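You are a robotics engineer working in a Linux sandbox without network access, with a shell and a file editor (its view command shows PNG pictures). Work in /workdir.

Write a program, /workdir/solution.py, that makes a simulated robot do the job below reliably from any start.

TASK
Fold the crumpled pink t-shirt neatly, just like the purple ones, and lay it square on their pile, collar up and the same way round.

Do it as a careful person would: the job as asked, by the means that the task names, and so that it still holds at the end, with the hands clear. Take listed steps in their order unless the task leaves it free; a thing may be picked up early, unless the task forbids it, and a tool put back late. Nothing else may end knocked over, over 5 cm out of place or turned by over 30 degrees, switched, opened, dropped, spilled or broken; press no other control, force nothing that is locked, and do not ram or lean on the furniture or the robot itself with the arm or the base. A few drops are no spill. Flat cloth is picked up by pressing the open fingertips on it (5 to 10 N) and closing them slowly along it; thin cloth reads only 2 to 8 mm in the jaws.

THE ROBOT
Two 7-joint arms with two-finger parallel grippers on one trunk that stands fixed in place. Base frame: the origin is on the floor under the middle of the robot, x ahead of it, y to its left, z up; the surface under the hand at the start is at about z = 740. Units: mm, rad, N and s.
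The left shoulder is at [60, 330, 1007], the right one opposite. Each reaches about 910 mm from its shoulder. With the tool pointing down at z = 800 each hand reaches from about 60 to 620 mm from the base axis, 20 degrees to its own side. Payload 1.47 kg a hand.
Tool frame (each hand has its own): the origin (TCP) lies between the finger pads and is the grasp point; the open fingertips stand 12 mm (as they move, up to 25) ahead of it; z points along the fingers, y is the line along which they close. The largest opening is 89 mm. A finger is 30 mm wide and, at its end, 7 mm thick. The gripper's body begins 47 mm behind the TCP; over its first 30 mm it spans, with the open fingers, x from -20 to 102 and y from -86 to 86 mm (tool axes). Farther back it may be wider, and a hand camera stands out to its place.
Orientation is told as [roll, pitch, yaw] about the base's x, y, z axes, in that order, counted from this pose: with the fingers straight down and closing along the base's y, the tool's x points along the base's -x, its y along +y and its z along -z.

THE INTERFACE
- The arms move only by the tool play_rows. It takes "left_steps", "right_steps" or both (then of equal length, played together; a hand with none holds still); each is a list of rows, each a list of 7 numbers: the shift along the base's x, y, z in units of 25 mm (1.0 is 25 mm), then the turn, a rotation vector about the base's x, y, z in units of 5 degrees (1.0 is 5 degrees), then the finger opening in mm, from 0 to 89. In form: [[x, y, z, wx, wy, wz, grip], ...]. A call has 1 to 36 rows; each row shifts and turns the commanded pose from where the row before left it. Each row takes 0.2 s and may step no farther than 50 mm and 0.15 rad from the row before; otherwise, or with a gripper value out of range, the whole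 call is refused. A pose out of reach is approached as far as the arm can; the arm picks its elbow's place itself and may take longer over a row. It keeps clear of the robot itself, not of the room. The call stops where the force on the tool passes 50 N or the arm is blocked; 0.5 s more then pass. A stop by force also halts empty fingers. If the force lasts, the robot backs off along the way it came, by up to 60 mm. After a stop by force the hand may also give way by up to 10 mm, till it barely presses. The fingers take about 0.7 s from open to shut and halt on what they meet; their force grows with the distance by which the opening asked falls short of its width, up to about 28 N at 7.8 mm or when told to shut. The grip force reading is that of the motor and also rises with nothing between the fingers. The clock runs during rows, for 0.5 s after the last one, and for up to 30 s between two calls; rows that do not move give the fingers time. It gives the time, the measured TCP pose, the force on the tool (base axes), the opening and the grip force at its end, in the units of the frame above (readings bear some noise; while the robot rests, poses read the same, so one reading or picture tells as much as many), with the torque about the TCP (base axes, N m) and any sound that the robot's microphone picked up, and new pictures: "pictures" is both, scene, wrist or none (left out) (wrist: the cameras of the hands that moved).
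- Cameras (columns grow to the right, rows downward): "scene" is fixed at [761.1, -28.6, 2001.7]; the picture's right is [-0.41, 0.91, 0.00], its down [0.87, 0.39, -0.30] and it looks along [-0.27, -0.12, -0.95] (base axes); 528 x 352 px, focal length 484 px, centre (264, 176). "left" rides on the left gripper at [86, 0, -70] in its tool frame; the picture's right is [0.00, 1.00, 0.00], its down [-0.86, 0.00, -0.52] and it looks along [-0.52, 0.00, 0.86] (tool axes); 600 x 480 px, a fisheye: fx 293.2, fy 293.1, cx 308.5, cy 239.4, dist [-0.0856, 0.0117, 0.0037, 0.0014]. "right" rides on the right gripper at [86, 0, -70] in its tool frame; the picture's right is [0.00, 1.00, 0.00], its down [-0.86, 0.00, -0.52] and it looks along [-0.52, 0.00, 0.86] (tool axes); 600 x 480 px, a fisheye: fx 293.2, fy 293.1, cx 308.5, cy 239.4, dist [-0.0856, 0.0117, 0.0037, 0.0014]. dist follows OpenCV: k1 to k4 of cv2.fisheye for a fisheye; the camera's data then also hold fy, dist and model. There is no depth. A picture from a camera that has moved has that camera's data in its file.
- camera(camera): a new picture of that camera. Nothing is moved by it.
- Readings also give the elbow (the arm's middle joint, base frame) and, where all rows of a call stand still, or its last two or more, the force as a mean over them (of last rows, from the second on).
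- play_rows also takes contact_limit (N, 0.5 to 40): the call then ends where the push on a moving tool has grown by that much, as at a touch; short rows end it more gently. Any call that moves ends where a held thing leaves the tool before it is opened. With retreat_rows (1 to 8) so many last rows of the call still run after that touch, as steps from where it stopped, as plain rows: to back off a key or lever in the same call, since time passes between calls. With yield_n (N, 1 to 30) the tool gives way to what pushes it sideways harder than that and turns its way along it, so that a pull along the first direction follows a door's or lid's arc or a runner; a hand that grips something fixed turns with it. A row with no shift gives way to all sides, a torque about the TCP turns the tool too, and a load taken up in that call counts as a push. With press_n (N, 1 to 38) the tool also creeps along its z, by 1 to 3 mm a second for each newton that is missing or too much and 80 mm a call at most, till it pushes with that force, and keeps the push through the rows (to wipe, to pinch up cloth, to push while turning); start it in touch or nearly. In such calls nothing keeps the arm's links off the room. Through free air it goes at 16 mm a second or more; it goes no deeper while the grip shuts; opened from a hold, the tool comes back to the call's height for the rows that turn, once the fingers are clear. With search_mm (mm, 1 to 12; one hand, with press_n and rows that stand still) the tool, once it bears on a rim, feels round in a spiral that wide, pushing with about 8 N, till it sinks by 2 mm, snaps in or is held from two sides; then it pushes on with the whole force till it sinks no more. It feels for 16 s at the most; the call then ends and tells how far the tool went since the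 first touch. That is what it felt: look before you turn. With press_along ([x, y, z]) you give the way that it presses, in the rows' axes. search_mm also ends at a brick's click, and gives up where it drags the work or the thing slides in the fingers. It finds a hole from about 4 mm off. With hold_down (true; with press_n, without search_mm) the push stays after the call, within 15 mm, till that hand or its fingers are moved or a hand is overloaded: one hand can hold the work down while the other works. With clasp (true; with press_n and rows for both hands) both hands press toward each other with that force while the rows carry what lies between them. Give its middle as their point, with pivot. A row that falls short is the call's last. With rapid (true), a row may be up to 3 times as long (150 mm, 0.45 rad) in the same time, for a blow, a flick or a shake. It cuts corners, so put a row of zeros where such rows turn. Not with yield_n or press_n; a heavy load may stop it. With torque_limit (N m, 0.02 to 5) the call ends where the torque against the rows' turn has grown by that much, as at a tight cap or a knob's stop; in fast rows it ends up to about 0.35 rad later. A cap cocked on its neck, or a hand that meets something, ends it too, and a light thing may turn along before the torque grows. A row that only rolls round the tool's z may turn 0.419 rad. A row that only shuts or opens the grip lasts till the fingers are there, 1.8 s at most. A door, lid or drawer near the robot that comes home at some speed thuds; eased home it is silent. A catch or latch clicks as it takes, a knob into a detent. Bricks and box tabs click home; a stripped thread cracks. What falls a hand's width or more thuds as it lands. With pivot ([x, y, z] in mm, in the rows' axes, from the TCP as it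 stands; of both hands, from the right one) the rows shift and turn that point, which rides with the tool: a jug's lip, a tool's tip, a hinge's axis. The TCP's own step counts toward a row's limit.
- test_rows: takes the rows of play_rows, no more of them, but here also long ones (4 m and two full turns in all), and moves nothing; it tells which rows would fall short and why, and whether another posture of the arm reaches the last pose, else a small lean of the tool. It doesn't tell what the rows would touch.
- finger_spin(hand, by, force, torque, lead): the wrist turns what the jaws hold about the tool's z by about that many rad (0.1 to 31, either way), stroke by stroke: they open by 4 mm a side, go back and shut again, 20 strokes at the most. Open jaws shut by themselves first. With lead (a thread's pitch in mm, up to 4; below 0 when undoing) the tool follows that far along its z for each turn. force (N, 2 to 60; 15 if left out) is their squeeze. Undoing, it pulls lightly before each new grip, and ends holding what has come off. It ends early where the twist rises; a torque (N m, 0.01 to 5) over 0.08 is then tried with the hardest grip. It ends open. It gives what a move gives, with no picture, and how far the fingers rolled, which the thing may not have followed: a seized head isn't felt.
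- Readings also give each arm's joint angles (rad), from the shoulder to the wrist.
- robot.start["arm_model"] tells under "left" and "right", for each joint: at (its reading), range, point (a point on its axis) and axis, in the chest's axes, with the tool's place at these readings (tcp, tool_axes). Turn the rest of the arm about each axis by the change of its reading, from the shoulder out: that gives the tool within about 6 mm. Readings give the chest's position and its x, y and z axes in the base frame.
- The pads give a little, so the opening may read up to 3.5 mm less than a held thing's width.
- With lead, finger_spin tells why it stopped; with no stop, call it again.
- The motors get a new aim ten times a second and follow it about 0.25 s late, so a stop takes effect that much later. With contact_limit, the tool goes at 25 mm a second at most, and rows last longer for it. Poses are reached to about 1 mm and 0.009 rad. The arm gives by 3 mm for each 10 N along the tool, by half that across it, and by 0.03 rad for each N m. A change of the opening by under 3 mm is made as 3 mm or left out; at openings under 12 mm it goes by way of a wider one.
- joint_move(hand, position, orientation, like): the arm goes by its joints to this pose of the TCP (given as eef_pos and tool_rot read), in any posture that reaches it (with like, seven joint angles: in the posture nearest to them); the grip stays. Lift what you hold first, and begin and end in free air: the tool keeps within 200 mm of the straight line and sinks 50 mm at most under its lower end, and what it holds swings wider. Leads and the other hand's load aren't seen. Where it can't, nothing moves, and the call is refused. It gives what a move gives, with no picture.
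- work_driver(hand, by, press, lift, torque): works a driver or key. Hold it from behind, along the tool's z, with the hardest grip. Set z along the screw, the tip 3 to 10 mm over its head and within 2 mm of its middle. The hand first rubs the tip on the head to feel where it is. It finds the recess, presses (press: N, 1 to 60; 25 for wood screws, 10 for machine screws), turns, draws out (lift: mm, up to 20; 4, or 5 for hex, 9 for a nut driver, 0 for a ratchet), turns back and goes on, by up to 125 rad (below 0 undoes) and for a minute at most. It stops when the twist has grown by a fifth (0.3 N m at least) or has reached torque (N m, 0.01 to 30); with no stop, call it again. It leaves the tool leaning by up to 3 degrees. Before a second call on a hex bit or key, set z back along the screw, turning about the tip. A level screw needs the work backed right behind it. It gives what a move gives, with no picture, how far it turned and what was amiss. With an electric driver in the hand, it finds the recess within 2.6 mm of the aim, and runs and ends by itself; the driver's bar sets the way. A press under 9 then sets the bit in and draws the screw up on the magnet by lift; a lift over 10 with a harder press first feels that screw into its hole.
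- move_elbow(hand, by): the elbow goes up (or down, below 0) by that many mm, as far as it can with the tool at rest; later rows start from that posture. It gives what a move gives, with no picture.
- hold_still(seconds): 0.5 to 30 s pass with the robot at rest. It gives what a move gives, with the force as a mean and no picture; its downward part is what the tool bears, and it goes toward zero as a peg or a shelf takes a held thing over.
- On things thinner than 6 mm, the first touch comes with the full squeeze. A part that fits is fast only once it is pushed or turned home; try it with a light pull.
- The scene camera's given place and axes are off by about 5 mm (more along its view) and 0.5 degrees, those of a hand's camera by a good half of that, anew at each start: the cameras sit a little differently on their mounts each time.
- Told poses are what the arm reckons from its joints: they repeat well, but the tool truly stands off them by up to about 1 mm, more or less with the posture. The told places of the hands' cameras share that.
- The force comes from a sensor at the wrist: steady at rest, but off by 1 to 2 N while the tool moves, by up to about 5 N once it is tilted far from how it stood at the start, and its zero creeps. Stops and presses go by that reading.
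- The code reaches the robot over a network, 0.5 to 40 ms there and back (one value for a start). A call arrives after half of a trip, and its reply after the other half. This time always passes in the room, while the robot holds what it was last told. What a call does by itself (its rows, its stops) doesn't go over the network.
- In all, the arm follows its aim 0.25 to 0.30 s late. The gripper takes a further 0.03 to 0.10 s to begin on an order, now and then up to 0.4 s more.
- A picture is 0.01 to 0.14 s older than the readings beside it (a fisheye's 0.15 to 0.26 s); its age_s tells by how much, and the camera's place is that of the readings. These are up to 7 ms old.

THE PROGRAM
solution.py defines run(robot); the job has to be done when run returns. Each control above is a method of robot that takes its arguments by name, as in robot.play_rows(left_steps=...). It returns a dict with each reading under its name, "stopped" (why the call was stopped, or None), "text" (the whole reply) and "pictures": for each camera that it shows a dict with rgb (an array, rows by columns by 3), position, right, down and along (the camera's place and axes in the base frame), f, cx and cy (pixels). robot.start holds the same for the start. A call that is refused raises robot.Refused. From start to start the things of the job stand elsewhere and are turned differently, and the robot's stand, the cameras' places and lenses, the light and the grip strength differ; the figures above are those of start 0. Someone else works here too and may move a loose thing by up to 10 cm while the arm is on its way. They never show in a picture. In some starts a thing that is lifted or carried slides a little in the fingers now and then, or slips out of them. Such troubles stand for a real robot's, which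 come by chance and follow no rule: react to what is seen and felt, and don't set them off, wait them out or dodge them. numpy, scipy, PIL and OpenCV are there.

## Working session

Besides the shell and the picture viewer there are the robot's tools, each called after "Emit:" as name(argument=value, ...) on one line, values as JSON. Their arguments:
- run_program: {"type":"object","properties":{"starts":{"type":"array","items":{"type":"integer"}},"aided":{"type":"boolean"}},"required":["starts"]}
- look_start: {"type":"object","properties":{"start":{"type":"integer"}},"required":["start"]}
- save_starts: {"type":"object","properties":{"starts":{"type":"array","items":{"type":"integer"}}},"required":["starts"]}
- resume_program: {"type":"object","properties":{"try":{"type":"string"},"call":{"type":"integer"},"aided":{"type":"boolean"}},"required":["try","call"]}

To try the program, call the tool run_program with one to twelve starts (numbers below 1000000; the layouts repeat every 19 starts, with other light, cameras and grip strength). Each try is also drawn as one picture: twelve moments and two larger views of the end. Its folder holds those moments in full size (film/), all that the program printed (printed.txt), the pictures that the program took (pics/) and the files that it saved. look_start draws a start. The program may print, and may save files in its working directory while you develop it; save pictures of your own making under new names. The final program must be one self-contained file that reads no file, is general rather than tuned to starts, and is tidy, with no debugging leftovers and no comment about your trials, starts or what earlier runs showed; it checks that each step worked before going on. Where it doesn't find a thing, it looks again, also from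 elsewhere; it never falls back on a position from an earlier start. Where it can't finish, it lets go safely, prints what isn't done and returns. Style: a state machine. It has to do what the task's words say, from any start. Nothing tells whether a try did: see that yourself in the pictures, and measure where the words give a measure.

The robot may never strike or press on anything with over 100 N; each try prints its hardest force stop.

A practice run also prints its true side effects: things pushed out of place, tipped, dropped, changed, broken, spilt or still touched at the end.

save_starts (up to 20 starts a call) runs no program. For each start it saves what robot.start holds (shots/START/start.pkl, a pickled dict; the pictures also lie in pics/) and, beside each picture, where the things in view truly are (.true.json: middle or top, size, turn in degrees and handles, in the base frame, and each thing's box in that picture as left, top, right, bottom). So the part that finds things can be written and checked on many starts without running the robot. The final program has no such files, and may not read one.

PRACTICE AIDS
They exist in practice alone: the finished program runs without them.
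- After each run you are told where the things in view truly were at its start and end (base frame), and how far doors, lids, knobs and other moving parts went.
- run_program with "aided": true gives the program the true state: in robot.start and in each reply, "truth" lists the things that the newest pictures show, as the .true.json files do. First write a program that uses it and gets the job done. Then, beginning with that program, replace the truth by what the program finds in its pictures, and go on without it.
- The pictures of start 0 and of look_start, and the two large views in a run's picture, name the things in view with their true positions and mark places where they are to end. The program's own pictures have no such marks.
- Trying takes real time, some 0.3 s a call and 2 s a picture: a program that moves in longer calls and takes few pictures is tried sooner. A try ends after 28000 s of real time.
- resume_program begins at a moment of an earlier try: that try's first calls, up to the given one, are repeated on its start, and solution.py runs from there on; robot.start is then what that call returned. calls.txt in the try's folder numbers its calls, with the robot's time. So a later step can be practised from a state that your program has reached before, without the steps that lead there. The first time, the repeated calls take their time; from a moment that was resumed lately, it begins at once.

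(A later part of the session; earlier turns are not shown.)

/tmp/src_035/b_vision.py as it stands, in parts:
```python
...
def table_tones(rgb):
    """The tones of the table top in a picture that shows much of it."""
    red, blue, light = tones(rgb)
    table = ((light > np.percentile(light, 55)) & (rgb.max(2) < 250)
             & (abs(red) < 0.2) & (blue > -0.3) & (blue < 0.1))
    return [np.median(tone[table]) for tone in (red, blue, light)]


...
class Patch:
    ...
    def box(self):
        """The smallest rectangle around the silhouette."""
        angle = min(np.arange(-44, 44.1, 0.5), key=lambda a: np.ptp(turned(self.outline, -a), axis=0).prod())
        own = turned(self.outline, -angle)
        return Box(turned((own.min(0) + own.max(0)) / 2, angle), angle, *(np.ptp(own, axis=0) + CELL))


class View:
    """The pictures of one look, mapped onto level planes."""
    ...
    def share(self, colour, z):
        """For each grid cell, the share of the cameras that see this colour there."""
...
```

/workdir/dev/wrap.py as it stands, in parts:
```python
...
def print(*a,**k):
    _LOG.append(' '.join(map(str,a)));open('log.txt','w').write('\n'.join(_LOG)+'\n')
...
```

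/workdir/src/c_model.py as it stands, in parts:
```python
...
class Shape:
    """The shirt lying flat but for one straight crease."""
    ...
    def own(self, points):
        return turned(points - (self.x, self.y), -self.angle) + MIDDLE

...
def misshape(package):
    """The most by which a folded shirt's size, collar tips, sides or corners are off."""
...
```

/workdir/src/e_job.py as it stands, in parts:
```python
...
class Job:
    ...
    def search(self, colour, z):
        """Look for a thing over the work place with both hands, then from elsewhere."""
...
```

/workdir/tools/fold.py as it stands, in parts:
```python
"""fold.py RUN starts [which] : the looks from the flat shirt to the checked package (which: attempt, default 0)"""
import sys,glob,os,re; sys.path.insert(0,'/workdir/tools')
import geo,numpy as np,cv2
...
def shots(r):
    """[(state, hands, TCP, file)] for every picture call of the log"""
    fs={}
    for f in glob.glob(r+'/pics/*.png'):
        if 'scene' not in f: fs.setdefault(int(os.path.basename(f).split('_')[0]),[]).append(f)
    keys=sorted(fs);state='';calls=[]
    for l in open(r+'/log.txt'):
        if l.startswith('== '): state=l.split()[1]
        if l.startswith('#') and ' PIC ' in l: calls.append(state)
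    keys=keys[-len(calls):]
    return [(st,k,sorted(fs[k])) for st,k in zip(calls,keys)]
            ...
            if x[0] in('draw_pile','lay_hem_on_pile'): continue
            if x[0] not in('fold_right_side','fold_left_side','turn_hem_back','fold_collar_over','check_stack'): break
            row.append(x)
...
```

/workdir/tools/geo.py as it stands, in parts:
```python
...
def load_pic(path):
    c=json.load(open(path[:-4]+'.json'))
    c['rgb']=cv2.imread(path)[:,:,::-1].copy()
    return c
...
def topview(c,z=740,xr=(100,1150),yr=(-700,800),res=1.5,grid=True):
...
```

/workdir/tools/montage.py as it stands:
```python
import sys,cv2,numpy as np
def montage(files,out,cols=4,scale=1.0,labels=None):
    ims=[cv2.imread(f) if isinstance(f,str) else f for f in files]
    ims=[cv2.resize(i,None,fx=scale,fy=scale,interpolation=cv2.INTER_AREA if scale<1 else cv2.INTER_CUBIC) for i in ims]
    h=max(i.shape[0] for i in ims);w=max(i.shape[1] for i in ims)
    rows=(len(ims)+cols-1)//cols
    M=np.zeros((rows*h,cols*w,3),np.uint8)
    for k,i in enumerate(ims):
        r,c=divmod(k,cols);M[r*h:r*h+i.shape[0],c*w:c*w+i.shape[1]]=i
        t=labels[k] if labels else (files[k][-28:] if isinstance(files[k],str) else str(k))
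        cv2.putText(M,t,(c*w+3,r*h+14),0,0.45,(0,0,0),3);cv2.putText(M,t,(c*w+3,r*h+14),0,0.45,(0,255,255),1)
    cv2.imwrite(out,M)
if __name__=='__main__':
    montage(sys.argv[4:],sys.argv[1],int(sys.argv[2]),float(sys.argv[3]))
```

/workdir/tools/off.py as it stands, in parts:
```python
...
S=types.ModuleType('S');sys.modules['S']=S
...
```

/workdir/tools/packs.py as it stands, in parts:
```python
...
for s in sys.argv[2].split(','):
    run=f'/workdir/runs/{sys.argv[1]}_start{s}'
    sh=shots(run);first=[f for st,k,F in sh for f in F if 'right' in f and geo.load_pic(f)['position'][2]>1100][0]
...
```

View /workdir/view/m.png

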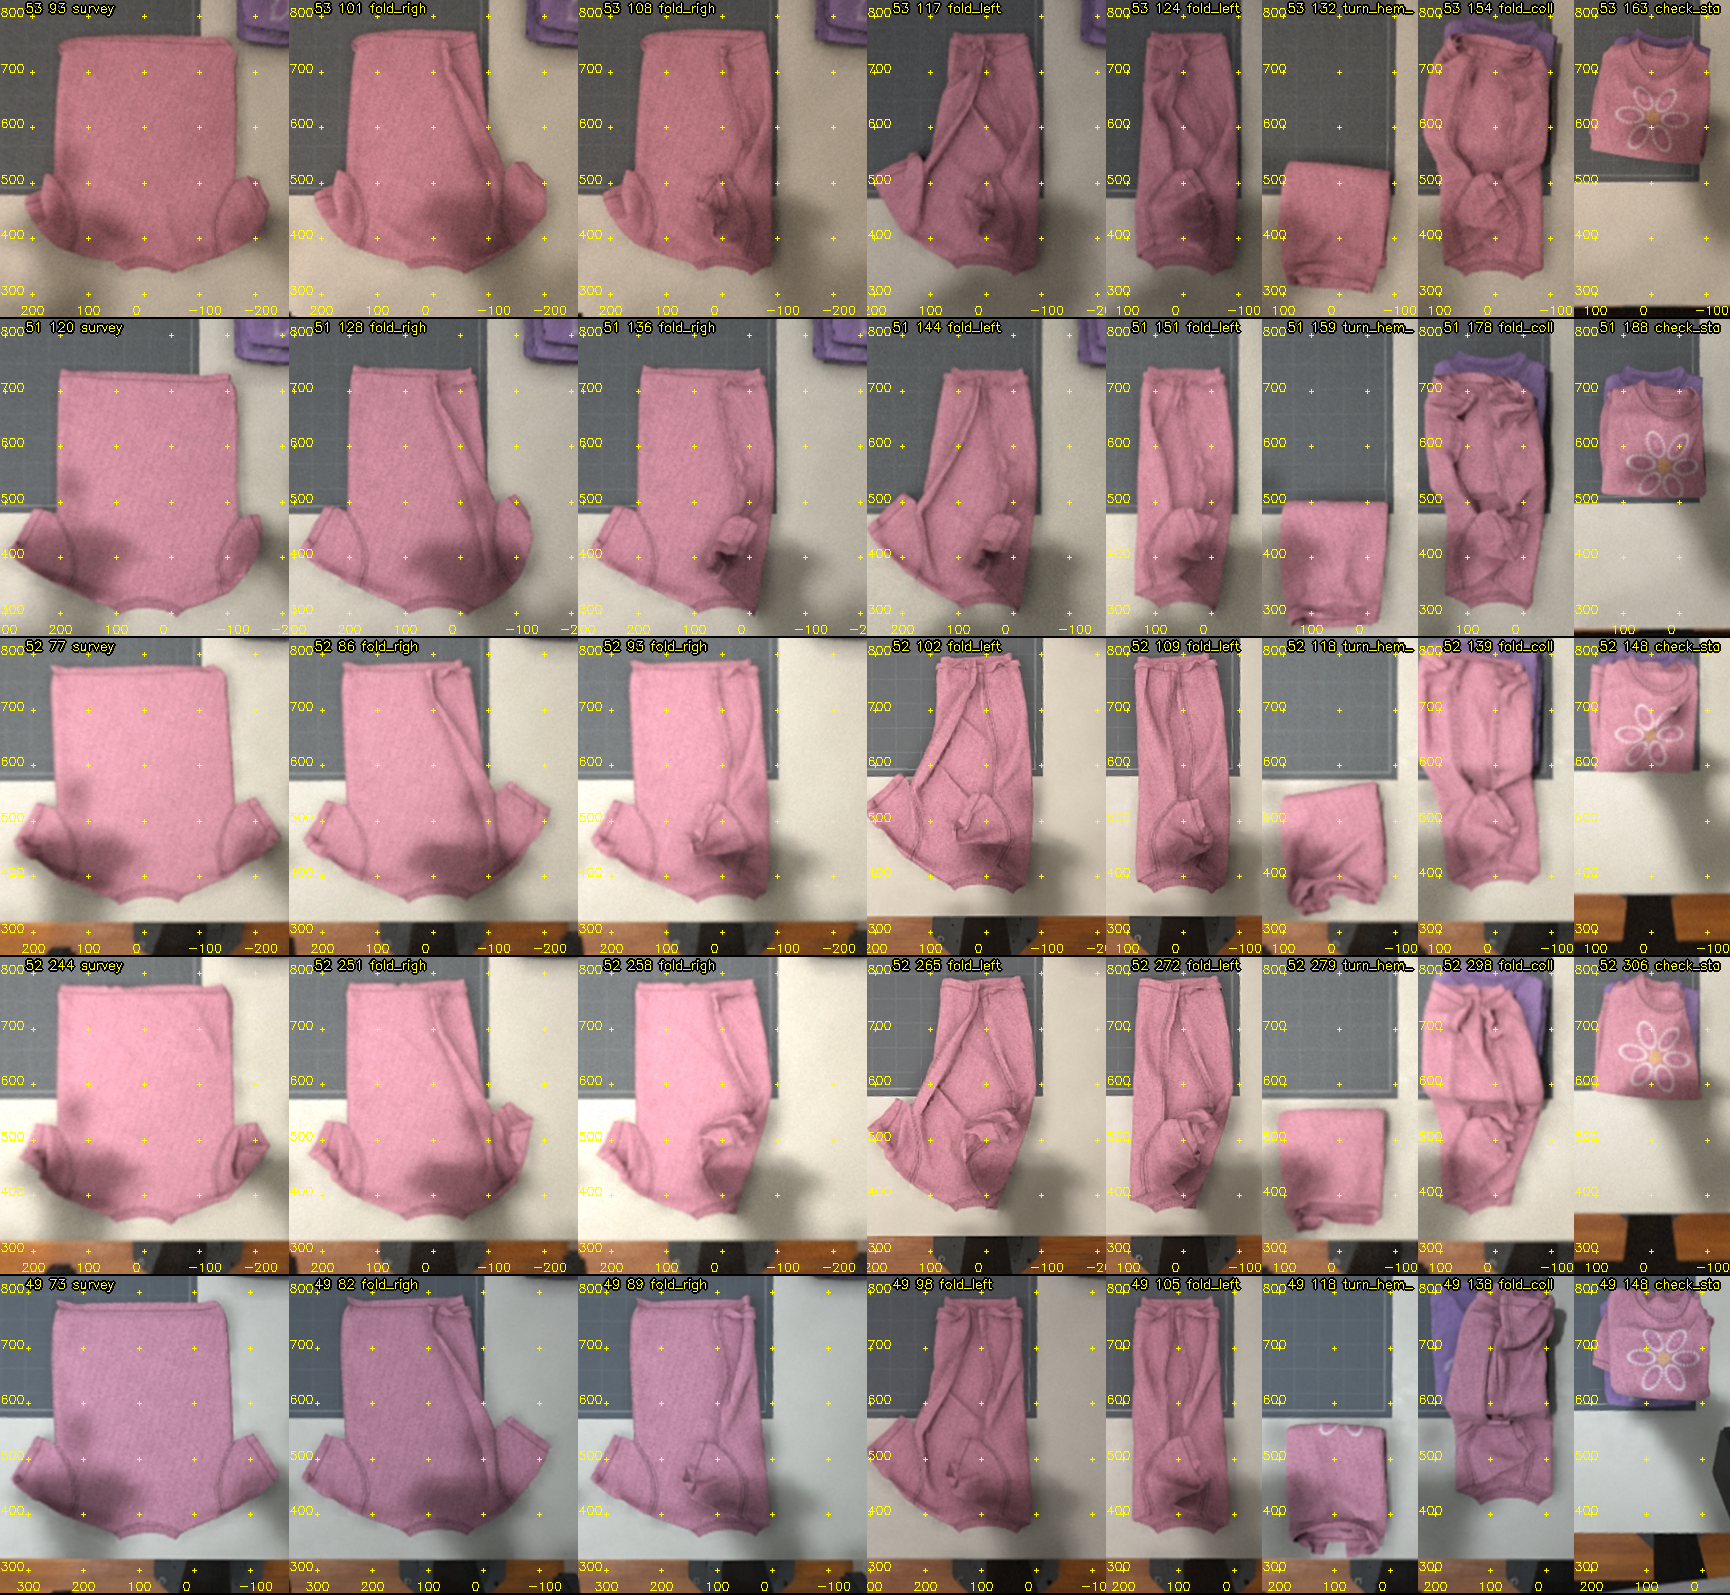

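```bash
cd /workdir && cat tools/off.py | head -30; cat > tools/strip.py <<'EOF'
"""strip.py RUN starts : half widths of the folded strip (after right fold, after left fold) and of the package"""
import sys,re;sys.path.insert(0,'/workdir/tools')
from off import *
from fold import shots
R=[];L=[];P=[]
for s in sys.argv[2].split(','):
    run=f'/workdir/runs/{sys.argv[1]}_start{s}'
    sh=shots(run);T={}
    for h in('left','right'):
        T[h]=S.table_tones(geo.load_pic([f for st,k,F in sh for f in F if h in os.path.basename(f)][0])['rgb'])
    def patch(F,z):
        return S.View([geo.load_pic(f) for f in F],[T['left' if 'left' in os.path.basename(f) else 'right'] for f in F]).patch('pink',z)
    log=open(run+'/log.txt').read()
    fits=[[float(v) for v in m.split(',')] for m in re.findall(r'fit \[([^\]]*)\][^\n]*\n== fold_right_side',log)]
    ends=[i for i in range(len(sh)-1) if sh[i][0]=='fold_left_side' and sh[i+1][0]!='fold_left_side']
    checks=[i for i in range(len(sh)) if sh[i][0]=='check_stack']
    for fit,i in zip(fits,ends):
        shape=S.Shape(*fit[:5]);p=patch(sh[i][2],750);u,v=shape.own(p.outline).T
        us=(15,100,200,260,320,385)
        r=[round(v[abs(u-a)<6].max()) for a in us];l=[round(-v[abs(u-a)<6].min()) for a in us]
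        tips=[round(v[np.argmax(np.where(sd*v>0,u,0))]) for sd in(1,-1)]
        R.append(r);L.append(l)
        out=f'{s} sl{fit[8]:3.0f} R {r} L {l} tips {tips} len {u.min():.0f} {u.max():.0f}'
        j=[c for c in checks if c>i][:1]
        if j:
            p=patch(sh[j[0]][2],818);b=p.box();a,c=b.own(p.outline).T
            w=[round(np.ptp(c[abs(a-x)<6])) for x in(-90,-45,0,40,72)];P.append(w);out+=f' | pack {w} {b.length:.0f}'
        print(out)
print('mean R',np.round(np.mean(R,0)),'L',np.round(np.mean(L,0)),'pack',np.round(np.mean(P,0)))
EOF
python tools/strip.py 036 54,53,51,56,47,39,45,52,48,50,55,49
```

```text
"""offline access to the program's vision on saved pictures"""
import sys,glob,os;sys.path.insert(0,'/workdir/tools')
import geo,numpy as np,cv2,types
from looks import looks
from montage import montage
S=types.ModuleType('S');sys.modules['S']=S
exec(''.join(open(f).read() for f in sorted(glob.glob('/workdir/src/*.py'))),S.__dict__)
def views(r):
    L=looks(r);T=[S.table_tones(c['rgb']) for c in L[0][1]]
    return [(n,S.View(c,T)) for n,c in L],T
54 sl 27 R [81, 93, 91, 87, 85, 75] L [65, 76, 91, 93, 98, 96] tips [43, -42] len -7 417 | pack [203, 201, 201, 194, 189] 222
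53 sl 29 R [69, 82, 84, 85, 80, 75] L [77, 84, 92, 95, 100, 99] tips [40, -62] len -12 425 | pack [203, 211, 208, 199, 189] 218
51 sl 33 R [70, 83, 85, 82, 75, 64] L [80, 85, 87, 84, 87, 87] tips [50, -46] len -15 418 | pack [186, 184, 186, 182, 166] 210
56 sl 10 R [69, 82, 89, 91, 93, 87] L [74, 76, 82, 81, 86, 84] tips [57, -41] len -12 421 | pack [188, 190, 186, 182, 180] 222
47 sl 12 R [70, 81, 88, 89, 91, 90] L [80, 85, 88, 87, 90, 88] tips [53, -45] len -8 422 | pack [190, 190, 186, 182, 174] 220
39 sl 19 R [71, 79, 82, 84, 82, 78] L [79, 83, 86, 84, 86, 91] tips [43, -51] len -6 422 | pack [181, 187, 185, 182, 173] 219
45 sl 20 R [73, 86, 93, 93, 94, 91] L [79, 87, 87, 86, 88, 85] tips [53, -45] len -14 425 | pack [198, 200, 194, 194, 182] 220
52 sl 11 R [71, 80, 84, 84, 80, 74] L [78, 77, 78, 80, 86, 86] tips [49, -51] len -18 412 | pack [178, 186, 192, 194, 188] 208
52 sl 27 R [68, 82, 86, 72, 53, 27] L [84, 88, 90, 90, 93, 95] tips [3, -51] len -14 408 | pack [195, 185, 173, 157, 142] 225
48 sl  8 R [65, 71, 79, 79, 81, 81] L [83, 85, 83, 83, 89, 95] tips [41, -55] len -6 422 | pack [180, 188, 190, 186, 184] 213
50 sl 21 R [72, 82, 86, 87, 87, 84] L [80, 84, 90, 87, 89, 88] tips [49, -51] len -4 423 | pack [200, 196, 200, 194, 182] 228
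55 sl 28 R [76, 83, 87, 85, 84, 80] L [74, 81, 85, 85, 91, 94] tips [43, -57] len -16 423
49 sl 12 R [73, 71, 75, 79, 80, 82] L [77, 83, 87, 85, 88, 90] tips [55, -43] len -10 415 | pack [174, 207, 203, 198, 169] 209
49 sl 26 R [61, 74, 84, 88, 91, 90] L [82, 88, 92, 87, 89, 88] tips [53, -47] len -16 414 | pack [186, 202, 202, 190, 184] 212
mean R [71. 81. 85. 85. 83. 77.] L [78. 83. 87. 86. 90. 90.] pack [189. 194. 193. 187. 177.]
```

```bash
cd /workdir && cat > tools/surveys.py <<'EOF'
"""surveys.py RUN starts first count : the survey looks (top views)"""
import sys,re;sys.path.insert(0,'/workdir/tools')
from off import *
from fold import shots
rows=[];a,n=int(sys.argv[3]),int(sys.argv[4]);res=float(os.environ.get('RES',2.3))
for s in sys.argv[2].split(','):
    run=f'/workdir/runs/{sys.argv[1]}_start{s}';log=open(run+'/log.txt').read()
    cy=float(re.search(r'cy ([-0-9.]+)',log).group(1))
    holds=re.findall(r'== hang_and_lay \[[^\]]*\] -?1 ([0-9.]+)',log)
    fits=[[float(v) for v in m.split(',')] for m in re.findall(r'fit \[([^\]]*)\]',log)]
    sh=[x for x in shots(run) if x[0]=='survey'];row=[]
    for i,(st,k,F) in list(enumerate(sh))[a:a+n]:
        L,R=[geo.topview(geo.load_pic(f),z=748,xr=(270,840),yr=(cy-300,cy+300),res=res) for f in F[:2]]
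        w=L.shape[1]//2;im=np.hstack([L[:,:w],R[:,w:]])
        l=f"{s} {k} {dict(zip(('305','427','367','394'),('stretch','hem','sleeves','should'))).get(holds[i][:3],'?') if i<len(holds) else ''} "+(str([round(v) for v in fits[i][6:9]]) if i<len(fits) else '')
        cv2.putText(im,l,(25,12),0,0.42,(0,0,0),3);cv2.putText(im,l,(25,12),0,0.42,(0,255,255),1);row.append(im)
    rows.append(np.hstack(row))
W=max(r.shape[1] for r in rows)
cv2.imwrite('/workdir/view/m.png',np.vstack([np.pad(r,((0,2),(0,W-r.shape[1]),(0,0))) for r in rows]))
EOF
python tools/surveys.py 036 53,50,55,51,48,54 1 7
```

```text
(no output)
```

View /workdir/view/m.png

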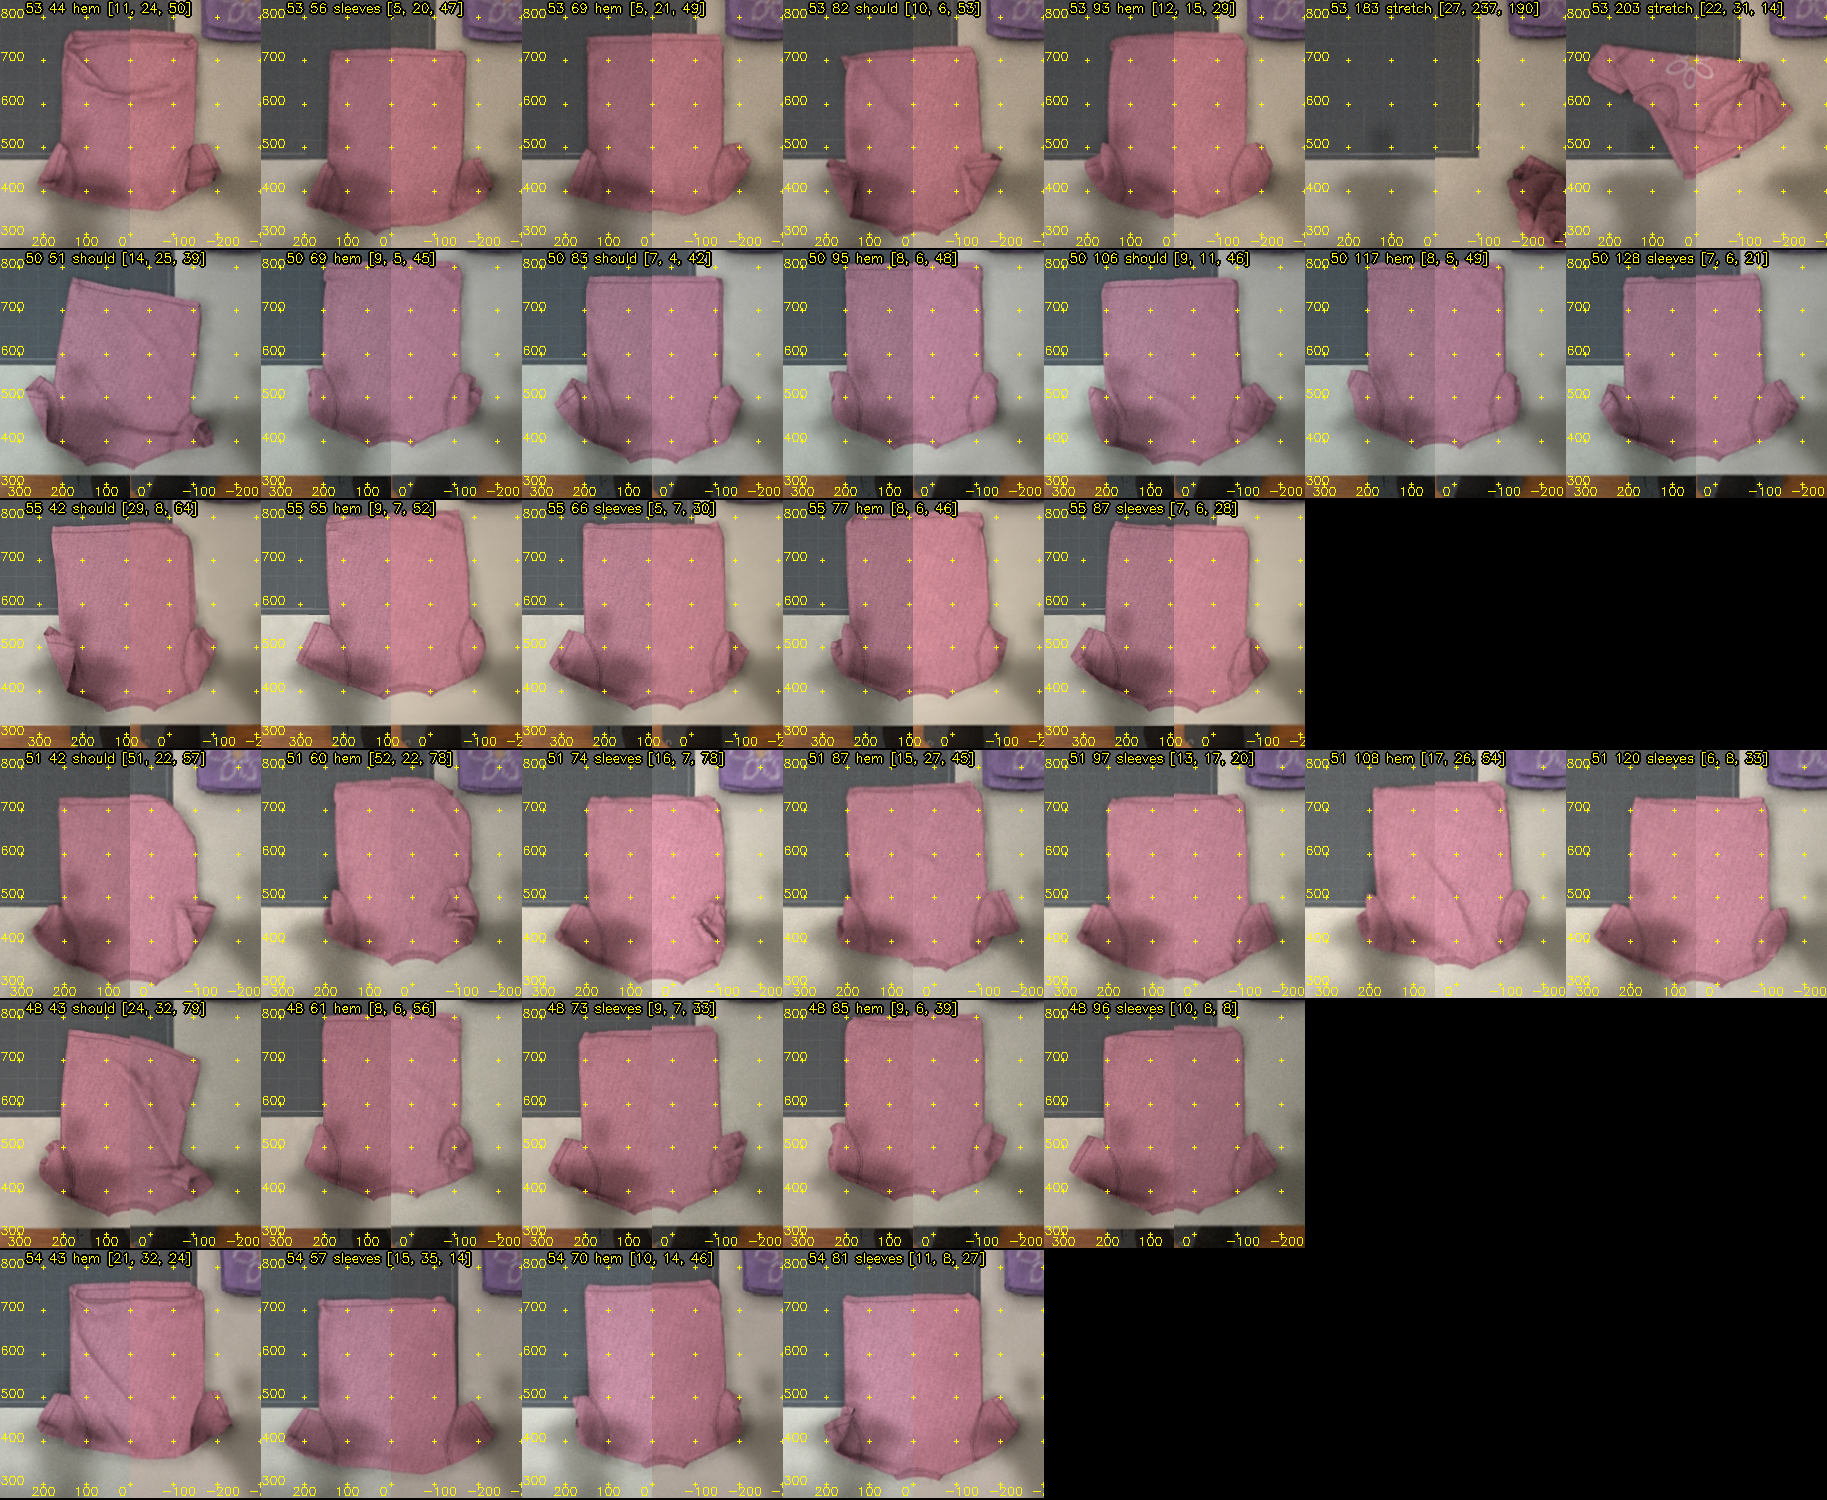

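```bash
cd /workdir && for s in 49 52; do echo "--- $s"; sed -n '/== turn_hem_back/,/== check_stack/p' runs/036_start$s/log.txt | sed '/== check_stack/q' | grep -v "    P " | sed -E 's/\.0//g; s/, /,/g; s/ e\[[^]]*\] q\[[^]]*\]//g; s/ real=[0-9]+//; s/ corners.*//' | cut -c1-190; done
```

```text
--- 49
== turn_hem_back
   box [581.   97.6] 0.5 425 175 fill 0.89
#80 t=198.7 n=16 dt=4  L[631,279,1020,303,0,0] F[-0.2,0,-0.2] w88.7 R[630,-82,1019,59,0,0] F[0.3,-0.3,-0.4] w88.3
#81 t=200.5 n=6 dt=1.8 PIC L[768,194,896,302,11,-16] F[-0.2,-1.1,-0.5] w41.6 R[754,-13,882,58,19,30] F[0.5,0,0.4] w42.4
    T [[780,118,760],[771,90,759],[454,143,758],[464,49,764]] neck [375,83,742] open 0.47 top 772
   border [790. 159.] out 32 along 4.3 shift [4.2 1.5]
   border [792.  49.] out -32 along 11.3 shift [ 9.5 -6. ]
#82 t=202.7 n=3 dt=2.2  L[782,152,779,303,10,-16] F[-0.2,-0.6,-0.7] w42 R[789,52,781,58,23,32] F[0.4,-0.5,0] w42.4
#83 t=205.2 n=4 dt=2.5  L[784,150,773,302,11,-16] F[-1.3,-1.5,7.6] w3.2 R[791,53,772,59,24,33] F[-0.9,0.1,6.8] w2.1
#84 t=207.8 n=6 dt=2.6  R[788,51,880,59,24,33] F[0.7,0,0.1] w23.9
#85 t=209.1 n=3 dt=1.3 PIC R[754,-12,880,58,18,30] F[0.4,-0.3,0] w52.4
    T [[795,129,750],[792,90,753],[466,146,758],[477,53,763]] neck [387,84,742] open 0.46 top 771
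   border [792.  49.] out -32 along 15.6 shift [13.8 -7.5]
#86 t=210.7 n=3 dt=1.6  R[788,52,778,58,23,32] F[0.5,-0.3,0] w52.1
#87 t=213.7 n=4 dt=3  R[790,55,773,59,23,33] F[-0.7,1.6,9.7] w4.8
#88 t=218.6 n=22 dt=4.9  L[354,147,778,249,0,-15] F[0.2,-1.1,0.6] w2.9 R[356,44,777,112,1,15] F[1.3,1,3.6] w4
#89 t=221.2 n=6 dt=2.6  L[353,147,892,249,0,-15] F[-0.3,-0.1,-0.4] w27.6 R[355,43,891,112,0,14] F[0.6,-0.4,0.1] w28.3
#90 t=223.8 n=10 dt=2.6 PIC L[512,230,1220,180,12,0] F[-0.5,0.2,-0.7] w88.7 R[513,-50,1220,180,12,0] F[0.3,-0.2,0.4] w88.7
    T [[332,130,742],[323,65,742],[475,140,757],[477,45,755]] neck [399,81,742] open 0.27 top 778
   box [447.  95.] 0 240 180 fill 0.89
== draw_pile
#91 t=225.2 n=4 dt=1.4  L[498,400,1220,180,0,0] F[0.2,-0.5,-0.1] w88.7
#92 t=227.6 n=8 dt=2.4 PIC R[761,-138,1100,180,30,0] F[0.2,-0.1,0.6] w88.7
    T [[332,130,742],[323,65,742],[475,140,757],[477,45,755]] neck [399,81,742] open 0.27 top 778
   box [ 935.4 -139.9] 1 218 180 fill 0.92
#93 t=230 n=9 dt=2.4  R[884,-140,832,180,55,0] F[0.2,-0.3,0.4] w79.6
#94 t=236.8 n=31 dt=6.8  R[649,102,818,181,42,0] F[2,-2.4,9.9] w80.8
#95 t=238.1 n=3 dt=1.3  R[645,104,889,181,41,0] F[0.2,-0.4,0.1] w79.6
#96 t=240.2 n=8 dt=2.1  L[513,340,1121,180,0,0] F[-0.1,0.1,-0.2] w88.7 R[512,-160,1120,180,0,0] F[0,-0.3,0.1] w79.6
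#97 t=242.2 n=0 dt=2  R[513,-160,1120,180,0,0] F[0.6,-0.1,0.2] w79.6
#98 t=243.4 n=3 dt=1.2  L[497,400,1220,180,0,0] F[0.2,-0.1,-0.3] w88.7
#99 t=245.5 n=7 dt=2.1 PIC R[624,97,1167,180,28,7] F[0.4,-0.5,0.6] w88.3
    T [[332,130,742],[323,65,742],[475,140,757],[477,45,755]] neck [399,81,742] open 0.27 top 778
   box [697.  99.] 0 224 184 fill 0.91
== lay_hem_on_pile
#100 t=247.3 n=5 dt=1.8 PIC L[514,230,1220,180,12,0] F[-0.1,0,-0.1] w88.7 R[514,-50,1220,180,12,0] F[0.7,-0.3,0] w88.3
    T [[332,130,742],[323,65,742],[475,140,757],[477,45,755]] neck [399,81,742] open 0.27 top 778
#101 t=249.5 n=8 dt=2.2  L[450,280,1019,238,0,0] F[0,-0.2,-0.3] w88.7 R[449,-81,1020,122,0,0] F[0.6,-0.6,0.2] w88.3
#102 t=251.1 n=5 dt=1.6 PIC L[369,190,898,238,-9,-13] F[0,-0.2,-0.2] w42.4 R[353,4,897,122,-9,13] F[0.8,-0.2,0.4] w41.6
    T [[332,130,742],[323,65,742],[475,140,757],[477,45,755]] neck [399,81,742] open 0.27 top 778
   border [350. 161.] out 148 along 8.8 shift [-7.2  5.1]
   border [334.  33.] out -148 along -1.2 shift [0.8 0.9]
#103 t=252.5 n=3 dt=1.4  L[355,159,778,238,-9,-14] F[-0.1,-0.5,-0.1] w42.4 R[347,42,777,122,-8,14] F[0.7,-0.1,0] w41.6
#104 t=255.3 n=4 dt=2.8  L[358,158,772,238,-8,-14] F[0.3,-2.5,7.5] w4.8 R[350,45,771,122,-8,14] F[1.4,1.6,8.5] w4.4
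#105 t=259.2 n=17 dt=3.9  L[745,158,837,292,4,-15] F[-0.1,-1.9,2] w4.8 R[746,38,836,68,20,16] F[-1.9,2.5,4.5] w4.4
#106 t=261.8 n=6 dt=2.6  L[745,158,952,293,5,-15] F[-0.2,-0.2,-0.4] w27.6 R[745,38,951,68,20,15] F[0.1,-0.1,-0.4] w28.3
== fold_collar_over
#107 t=266.4 n=16 dt=4.6 PIC L[513,231,1222,180,12,0] F[-0.3,-0.3,-0.1] w88.7 R[514,-50,1220,180,12,0] F[0.4,-0.3,0.3] w88.3
    T [[749,58,829],[763,48,847],[512,123,758],[514,26,756]] neck [430,65,742] open 0.4 top 852
#108 t=268.7 n=8 dt=2.3  L[451,280,1020,238,0,0] F[-0.1,-0.1,0.1] w88.7 R[450,-81,1020,122,0,0] F[0.4,-0.5,0.4] w88.3
#109 t=270.2 n=5 dt=1.5 PIC L[464,186,897,238,-8,-14] F[-0.3,-0.4,-0.2] w29.6 R[457,-30,897,122,-8,14] F[0.5,-0.5,0.2] w29.6
    T [[749,58,829],[763,48,847],[512,123,758],[514,26,756]] neck [430,65,742] open 0.4 top 852
   border [446. 157.] out 148 along 7.6 shift [-5.9  4.8]
   border [438.  -1.] out -148 along 6 shift [-5.4 -2.6]
#110 t=271.5 n=3 dt=1.3  L[448,157,777,238,-9,-13] F[0.1,-0.5,-0.1] w29.6 R[441,2,777,122,-9,14] F[0.9,-0.1,-0.5] w29.6
#111 t=273.7 n=4 dt=2.2  L[451,156,770,238,-8,-14] F[0,-0.2,8.6] w2.1 R[443,4,772,122,-8,14] F[0.5,0.3,8] w3.2
#112 t=278.6 n=21 dt=4.9  L[783,178,845,292,13,-15] F[-0.2,-0.6,-0.4] w2.1 R[784,19,845,68,27,15] F[0.2,0.2,1.2] w3.2
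#113 t=281.1 n=6 dt=2.5  L[784,179,961,292,13,-15] F[-0.6,-0.3,-0.6] w27.9 R[784,19,961,68,27,15] F[-0.1,-0.3,0] w28.3
== check_stack
--- 52
== turn_hem_back
   box [588.6   3. ] 0.5 432 171 fill 0.9
#84 t=193.9 n=16 dt=3.8  L[630,182,1019,303,0,0] F[0.4,0.1,-0.3] w88.7 R[631,-177,1021,59,0,0] F[-0.5,-0.3,0.3] w88.7
#85 t=195.7 n=6 dt=1.8 PIC L[764,124,888,303,15,-24] F[0,-0.5,-0.1] w42.4 R[766,-94,878,59,18,30] F[-0.2,-0.4,0] w42
    T [[776,23,765],[775,4,752],[478,52,756],[460,-40,773]] neck [373,-1,742] open 0.47 top 775
   border [796.  73.] out 32 along -8.4 shift [-9.4 -0.9]
   border [804. -33.] out -32 along -8.4 shift [-9.2  1. ]
#86 t=197.8 n=3 dt=2.1  L[774,64,781,302,15,-24] F[-0.3,-0.6,0] w42.4 R[783,-24,781,58,18,30] F[-0.2,-0.1,-0.2] w42
#87 t=203.9 n=4 dt=6.1  L[776,62,772,302,16,-24] F[-1.4,-2.6,7.8] w4 R[785,-23,773,59,19,30] F[-1.7,0.7,8] w3.2
#88 t=209.5 n=21 dt=5.6  L[358,48,776,249,0,-14] F[0.6,0,2] w3.6 R[359,-44,776,112,0,15] F[-0.2,-0.1,0.6] w2.9
#89 t=211.3 n=6 dt=1.8  L[358,48,892,249,0,-14] F[0,-0.1,-0.5] w27.6 R[359,-44,893,112,0,15] F[0.1,-0.3,0.1] w27.6
#90 t=213.9 n=10 dt=2.6 PIC L[516,141,1221,180,12,0] F[0.3,0.1,0.2] w88.7 R[515,-140,1221,180,12,0] F[-0.5,-0.1,0.2] w88.7
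    T [[337,23,743],[354,-35,745],[471,55,754],[462,-43,763]] neck [376,-12,742] open 0.26 top 796
   box [455.9   7. ] 9.5 215 191 fill 0.87
== draw_pile
#91 t=215.4 n=4 dt=1.5  L[500,310,1220,180,0,0] F[0,0.6,-0.3] w88.7
#92 t=217.7 n=8 dt=2.3 PIC R[760,-238,1100,180,30,0] F[-0.4,-0.6,0.3] w88.7
    T [[337,23,743],[354,-35,745],[471,55,754],[462,-43,763]] neck [376,-12,742] open 0.26 top 796
   box [ 938. -241.] 0 218 180 fill 0.92
#93 t=220.3 n=9 dt=2.6  R[885,-240,832,180,55,0] F[-0.2,0.1,-0.2] w79.6
#94 t=227.1 n=31 dt=6.8  R[654,17,818,180,37,0] F[2.3,-2.3,10.5] w81.1
#95 t=228 n=3 dt=0.9  R[649,20,863,180,36,0] F[0.1,0.4,0.5] w79.6
    STOPPED stopped in row 3 (right hand): the held thing left the tool; the commanded pose is now the measured one
#96 t=229 n=1 dt=1  R[653,17,898,180,37,0] F[-0.6,-0.4,0] w79.6
#97 t=231.2 n=8 dt=2.2  L[515,250,1120,180,0,0] F[0.1,0.5,-0.5] w88.7 R[515,-250,1120,180,0,0] F[-0.1,0.2,0.1] w79.6
#98 t=233.6 n=0 dt=2.4  R[516,-250,1120,180,0,0] F[-0.4,0.3,0.3] w79.6
#99 t=234.7 n=3 dt=1.1  L[500,310,1219,180,0,0] F[0.2,0.5,-0.3] w88.7
#100 t=237.7 n=8 dt=3 PIC R[630,13,1163,180,20,1] F[-0.3,-0.4,0.3] w87.6
    T [[337,23,743],[354,-35,745],[471,55,754],[462,-43,763]] neck [376,-12,742] open 0.26 top 796
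   box [701.   9.] 0 224 184 fill 0.92
== lay_hem_on_pile
#101 t=240.4 n=6 dt=2.7 PIC L[515,142,1221,180,12,0] F[0.1,0,-0.2] w88.7 R[514,-139,1221,180,12,0] F[-0.7,0.1,0.1] w87.6
    T [[337,23,743],[354,-35,745],[471,55,754],[462,-43,763]] neck [376,-12,742] open 0.26 top 796
#102 t=243.4 n=8 dt=3  L[450,188,1021,238,0,0] F[0,0.3,-0.5] w88.7 R[450,-171,1019,122,0,0] F[-0.5,-0.2,0.3] w87.6
#103 t=245 n=5 dt=1.6 PIC L[358,86,897,238,-9,-14] F[-0.1,0.2,-0.5] w41.6 R[376,-85,897,122,-8,13] F[-0.6,0,0.6] w41.6
    T [[337,23,743],[354,-35,745],[471,55,754],[462,-43,763]] neck [376,-12,742] open 0.26 top 796
   border [340.  57.] out 148 along 0.6 shift [-0.4  0.5]
   border [358. -55.] out -148 along 7.6 shift [-5.9 -4.8]
#104 t=246.3 n=3 dt=1.3  L[353,50,777,238,-9,-13] F[-0.2,0,-0.7] w41.6 R[364,-51,778,122,-9,13] F[-0.2,-0.6,0.5] w41.6
#105 t=249.1 n=4 dt=2.8  L[356,48,772,238,-8,-14] F[0.4,-0.8,8.6] w4.8 R[367,-50,773,122,-8,14] F[0.1,1.2,7] w5.1
#106 t=253.2 n=17 dt=4.1  L[749,62,837,292,12,-15] F[-0.9,-1.8,2.7] w4.8 R[750,-44,837,68,13,15] F[0,0.8,2.1] w4.8
#107 t=255.8 n=6 dt=2.6  L[749,63,950,292,12,-15] F[-0.1,-0.4,-0.1] w27.9 R[750,-44,951,68,13,15] F[-0.5,-0.3,0.3] w27.6
== fold_collar_over
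#108 t=259.5 n=16 dt=3.7 PIC L[515,140,1221,180,12,0] F[-0.1,-0.2,0.1] w88.7 R[516,-140,1220,180,12,0] F[-0.1,0.7,0] w88.7
    T [[764,32,822],[753,-19,818],[492,63,755],[481,-37,763]] neck [391,-6,742] open 0.47 top 827
#109 t=262.8 n=8 dt=3.3  L[450,189,1020,238,0,0] F[-0.2,0.1,-0.5] w88.7 R[450,-171,1021,122,0,0] F[-0.6,-0.1,0.2] w88.7
#110 t=264.4 n=5 dt=1.6 PIC L[420,106,898,238,-8,-14] F[-0.2,0,-0.5] w29.6 R[430,-98,898,122,-8,13] F[-0.4,-0.2,0.6] w29.6
    T [[764,32,822],[753,-19,818],[492,63,755],[481,-37,763]] neck [391,-6,742] open 0.47 top 827
   border [402.  77.] out 148 along 8.7 shift [-7.4  4.6]
   border [412. -69.] out -148 along 12.1 shift [-10.4  -6.1]
#111 t=265.7 n=3 dt=1.3  L[404,77,777,238,-9,-14] F[-0.1,-0.2,-0.4] w29.6 R[410,-69,777,122,-9,14] F[0.2,0,0.8] w29.6
#112 t=267.4 n=4 dt=1.7  L[406,76,771,238,-8,-14] F[0.7,-1.1,7.4] w2.1 R[412,-68,771,122,-8,14] F[0.7,1.4,7.1] w2.9
#113 t=272.4 n=21 dt=5  L[773,85,844,292,16,-15] F[-0.6,-0.7,0.7] w1.5 R[774,-66,845,68,18,16] F[0,-0.1,0.9] w2.9
#114 t=274.3 n=6 dt=1.9  L[774,85,962,292,16,-15] F[-0.3,-0.8,0.3] w28.3 R[775,-67,962,68,18,16] F[0,0.2,0.4] w27.9
== check_stack
```

```bash
cd /workdir && cat > tools/sides.py <<'EOF'
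import sys,re;sys.path.insert(0,'/workdir/tools')
from off import *
from fold import shots
for spec in sys.argv[1].split(','):
    run='/workdir/runs/'+spec.replace('s','_start')
    sh=shots(run);T=S.table_tones(geo.load_pic([f for st,k,F in sh for f in F if 'right' in os.path.basename(f)][0])['rgb'])
    for st,k,F in sh:
        if st not in('check_stack',): continue
        v=S.View([geo.load_pic(F[-1])],[T]);p=v.patch('pink',818);b=p.box();a,c=b.own(p.outline).T
        body=(a>-b.length/2+18)&(a<55)
        sides=(c[body&(c>0)],c[body&(c<0)],a[(a<0)&(abs(c)<70)])
        pale=v.share('pale',818)*(p.field<-14);w=pale.sum();fl=b.own(np.array([(pale*S.GRID_X).sum()/w,(pale*S.GRID_Y).sum()/w]))
        print(spec,k,'mis',round(S.misshape(p)),'ptp',[round(np.ptp(x)) for x in sides],'ang',b.angle,'pale',round(w*4),np.round(fl))
EOF
python tools/sides.py 036s54,036s53,036s51,036s56,036s47,036s39,036s45,036s52,036s48,036s50,036s49,031s22,031s32,031s34,031s37,030s14
```

```text
036s54 160 mis 18 ptp [7, 6, 5] ang -3.5 pale 2280 [-34.  -0.]
036s53 163 mis 27 ptp [13, 8, 8] ang -5.0 pale 2171 [-34.  -4.]
036s51 188 mis 50 ptp [6, 6, 16] ang 0.0 pale 1690 [-28. -21.]
036s56 170 mis 12 ptp [2, 8, 4] ang 0.0 pale 2169 [-34.  -6.]
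036s47 146 mis 8 ptp [4, 6, 2] ang 0.0 pale 2442 [-32.   1.]
036s39 147 mis 15 ptp [9, 7, 3] ang -3.5 pale 1763 [-30.  -6.]
036s45 153 mis 16 ptp [9, 7, 4] ang 2.0 pale 2279 [-33.  -2.]
036s52 148 mis 36 ptp [13, 6, 5] ang -1.5 pale 1619 [-31. -10.]
036s52 306 mis 35 ptp [10, 39, 8] ang -3.5 pale 2148 [-32.  -3.]
036s48 169 mis 15 ptp [11, 3, 8] ang 1.0 pale 1789 [-32. -11.]
036s50 194 mis 16 ptp [6, 8, 8] ang 0.0 pale 2093 [-29.  -5.]
036s49 148 mis 27 ptp [38, 13, 20] ang -3.5 pale 2145 [-36. -20.]
036s49 355 mis 20 ptp [22, 8, 14] ang 0.0 pale 1909 [-32.  -9.]
031s22 142 mis 20 ptp [2, 6, 6] ang 0.0 pale 2278 [-26.  -7.]
031s32 179 mis 9 ptp [9, 8, 6] ang 2.0 pale 2395 [-32.  -4.]
031s34 181 mis 20 ptp [14, 12, 2] ang 0.0 pale 2256 [-31.  -9.]
031s37 214 mis 50 ptp [8, 2, 0] ang 0.0 pale 1804 [-24.   0.]
030s14 151 mis 11 ptp [7, 3, 3] ang -4.5 pale 2551 [-34.  -7.]
```

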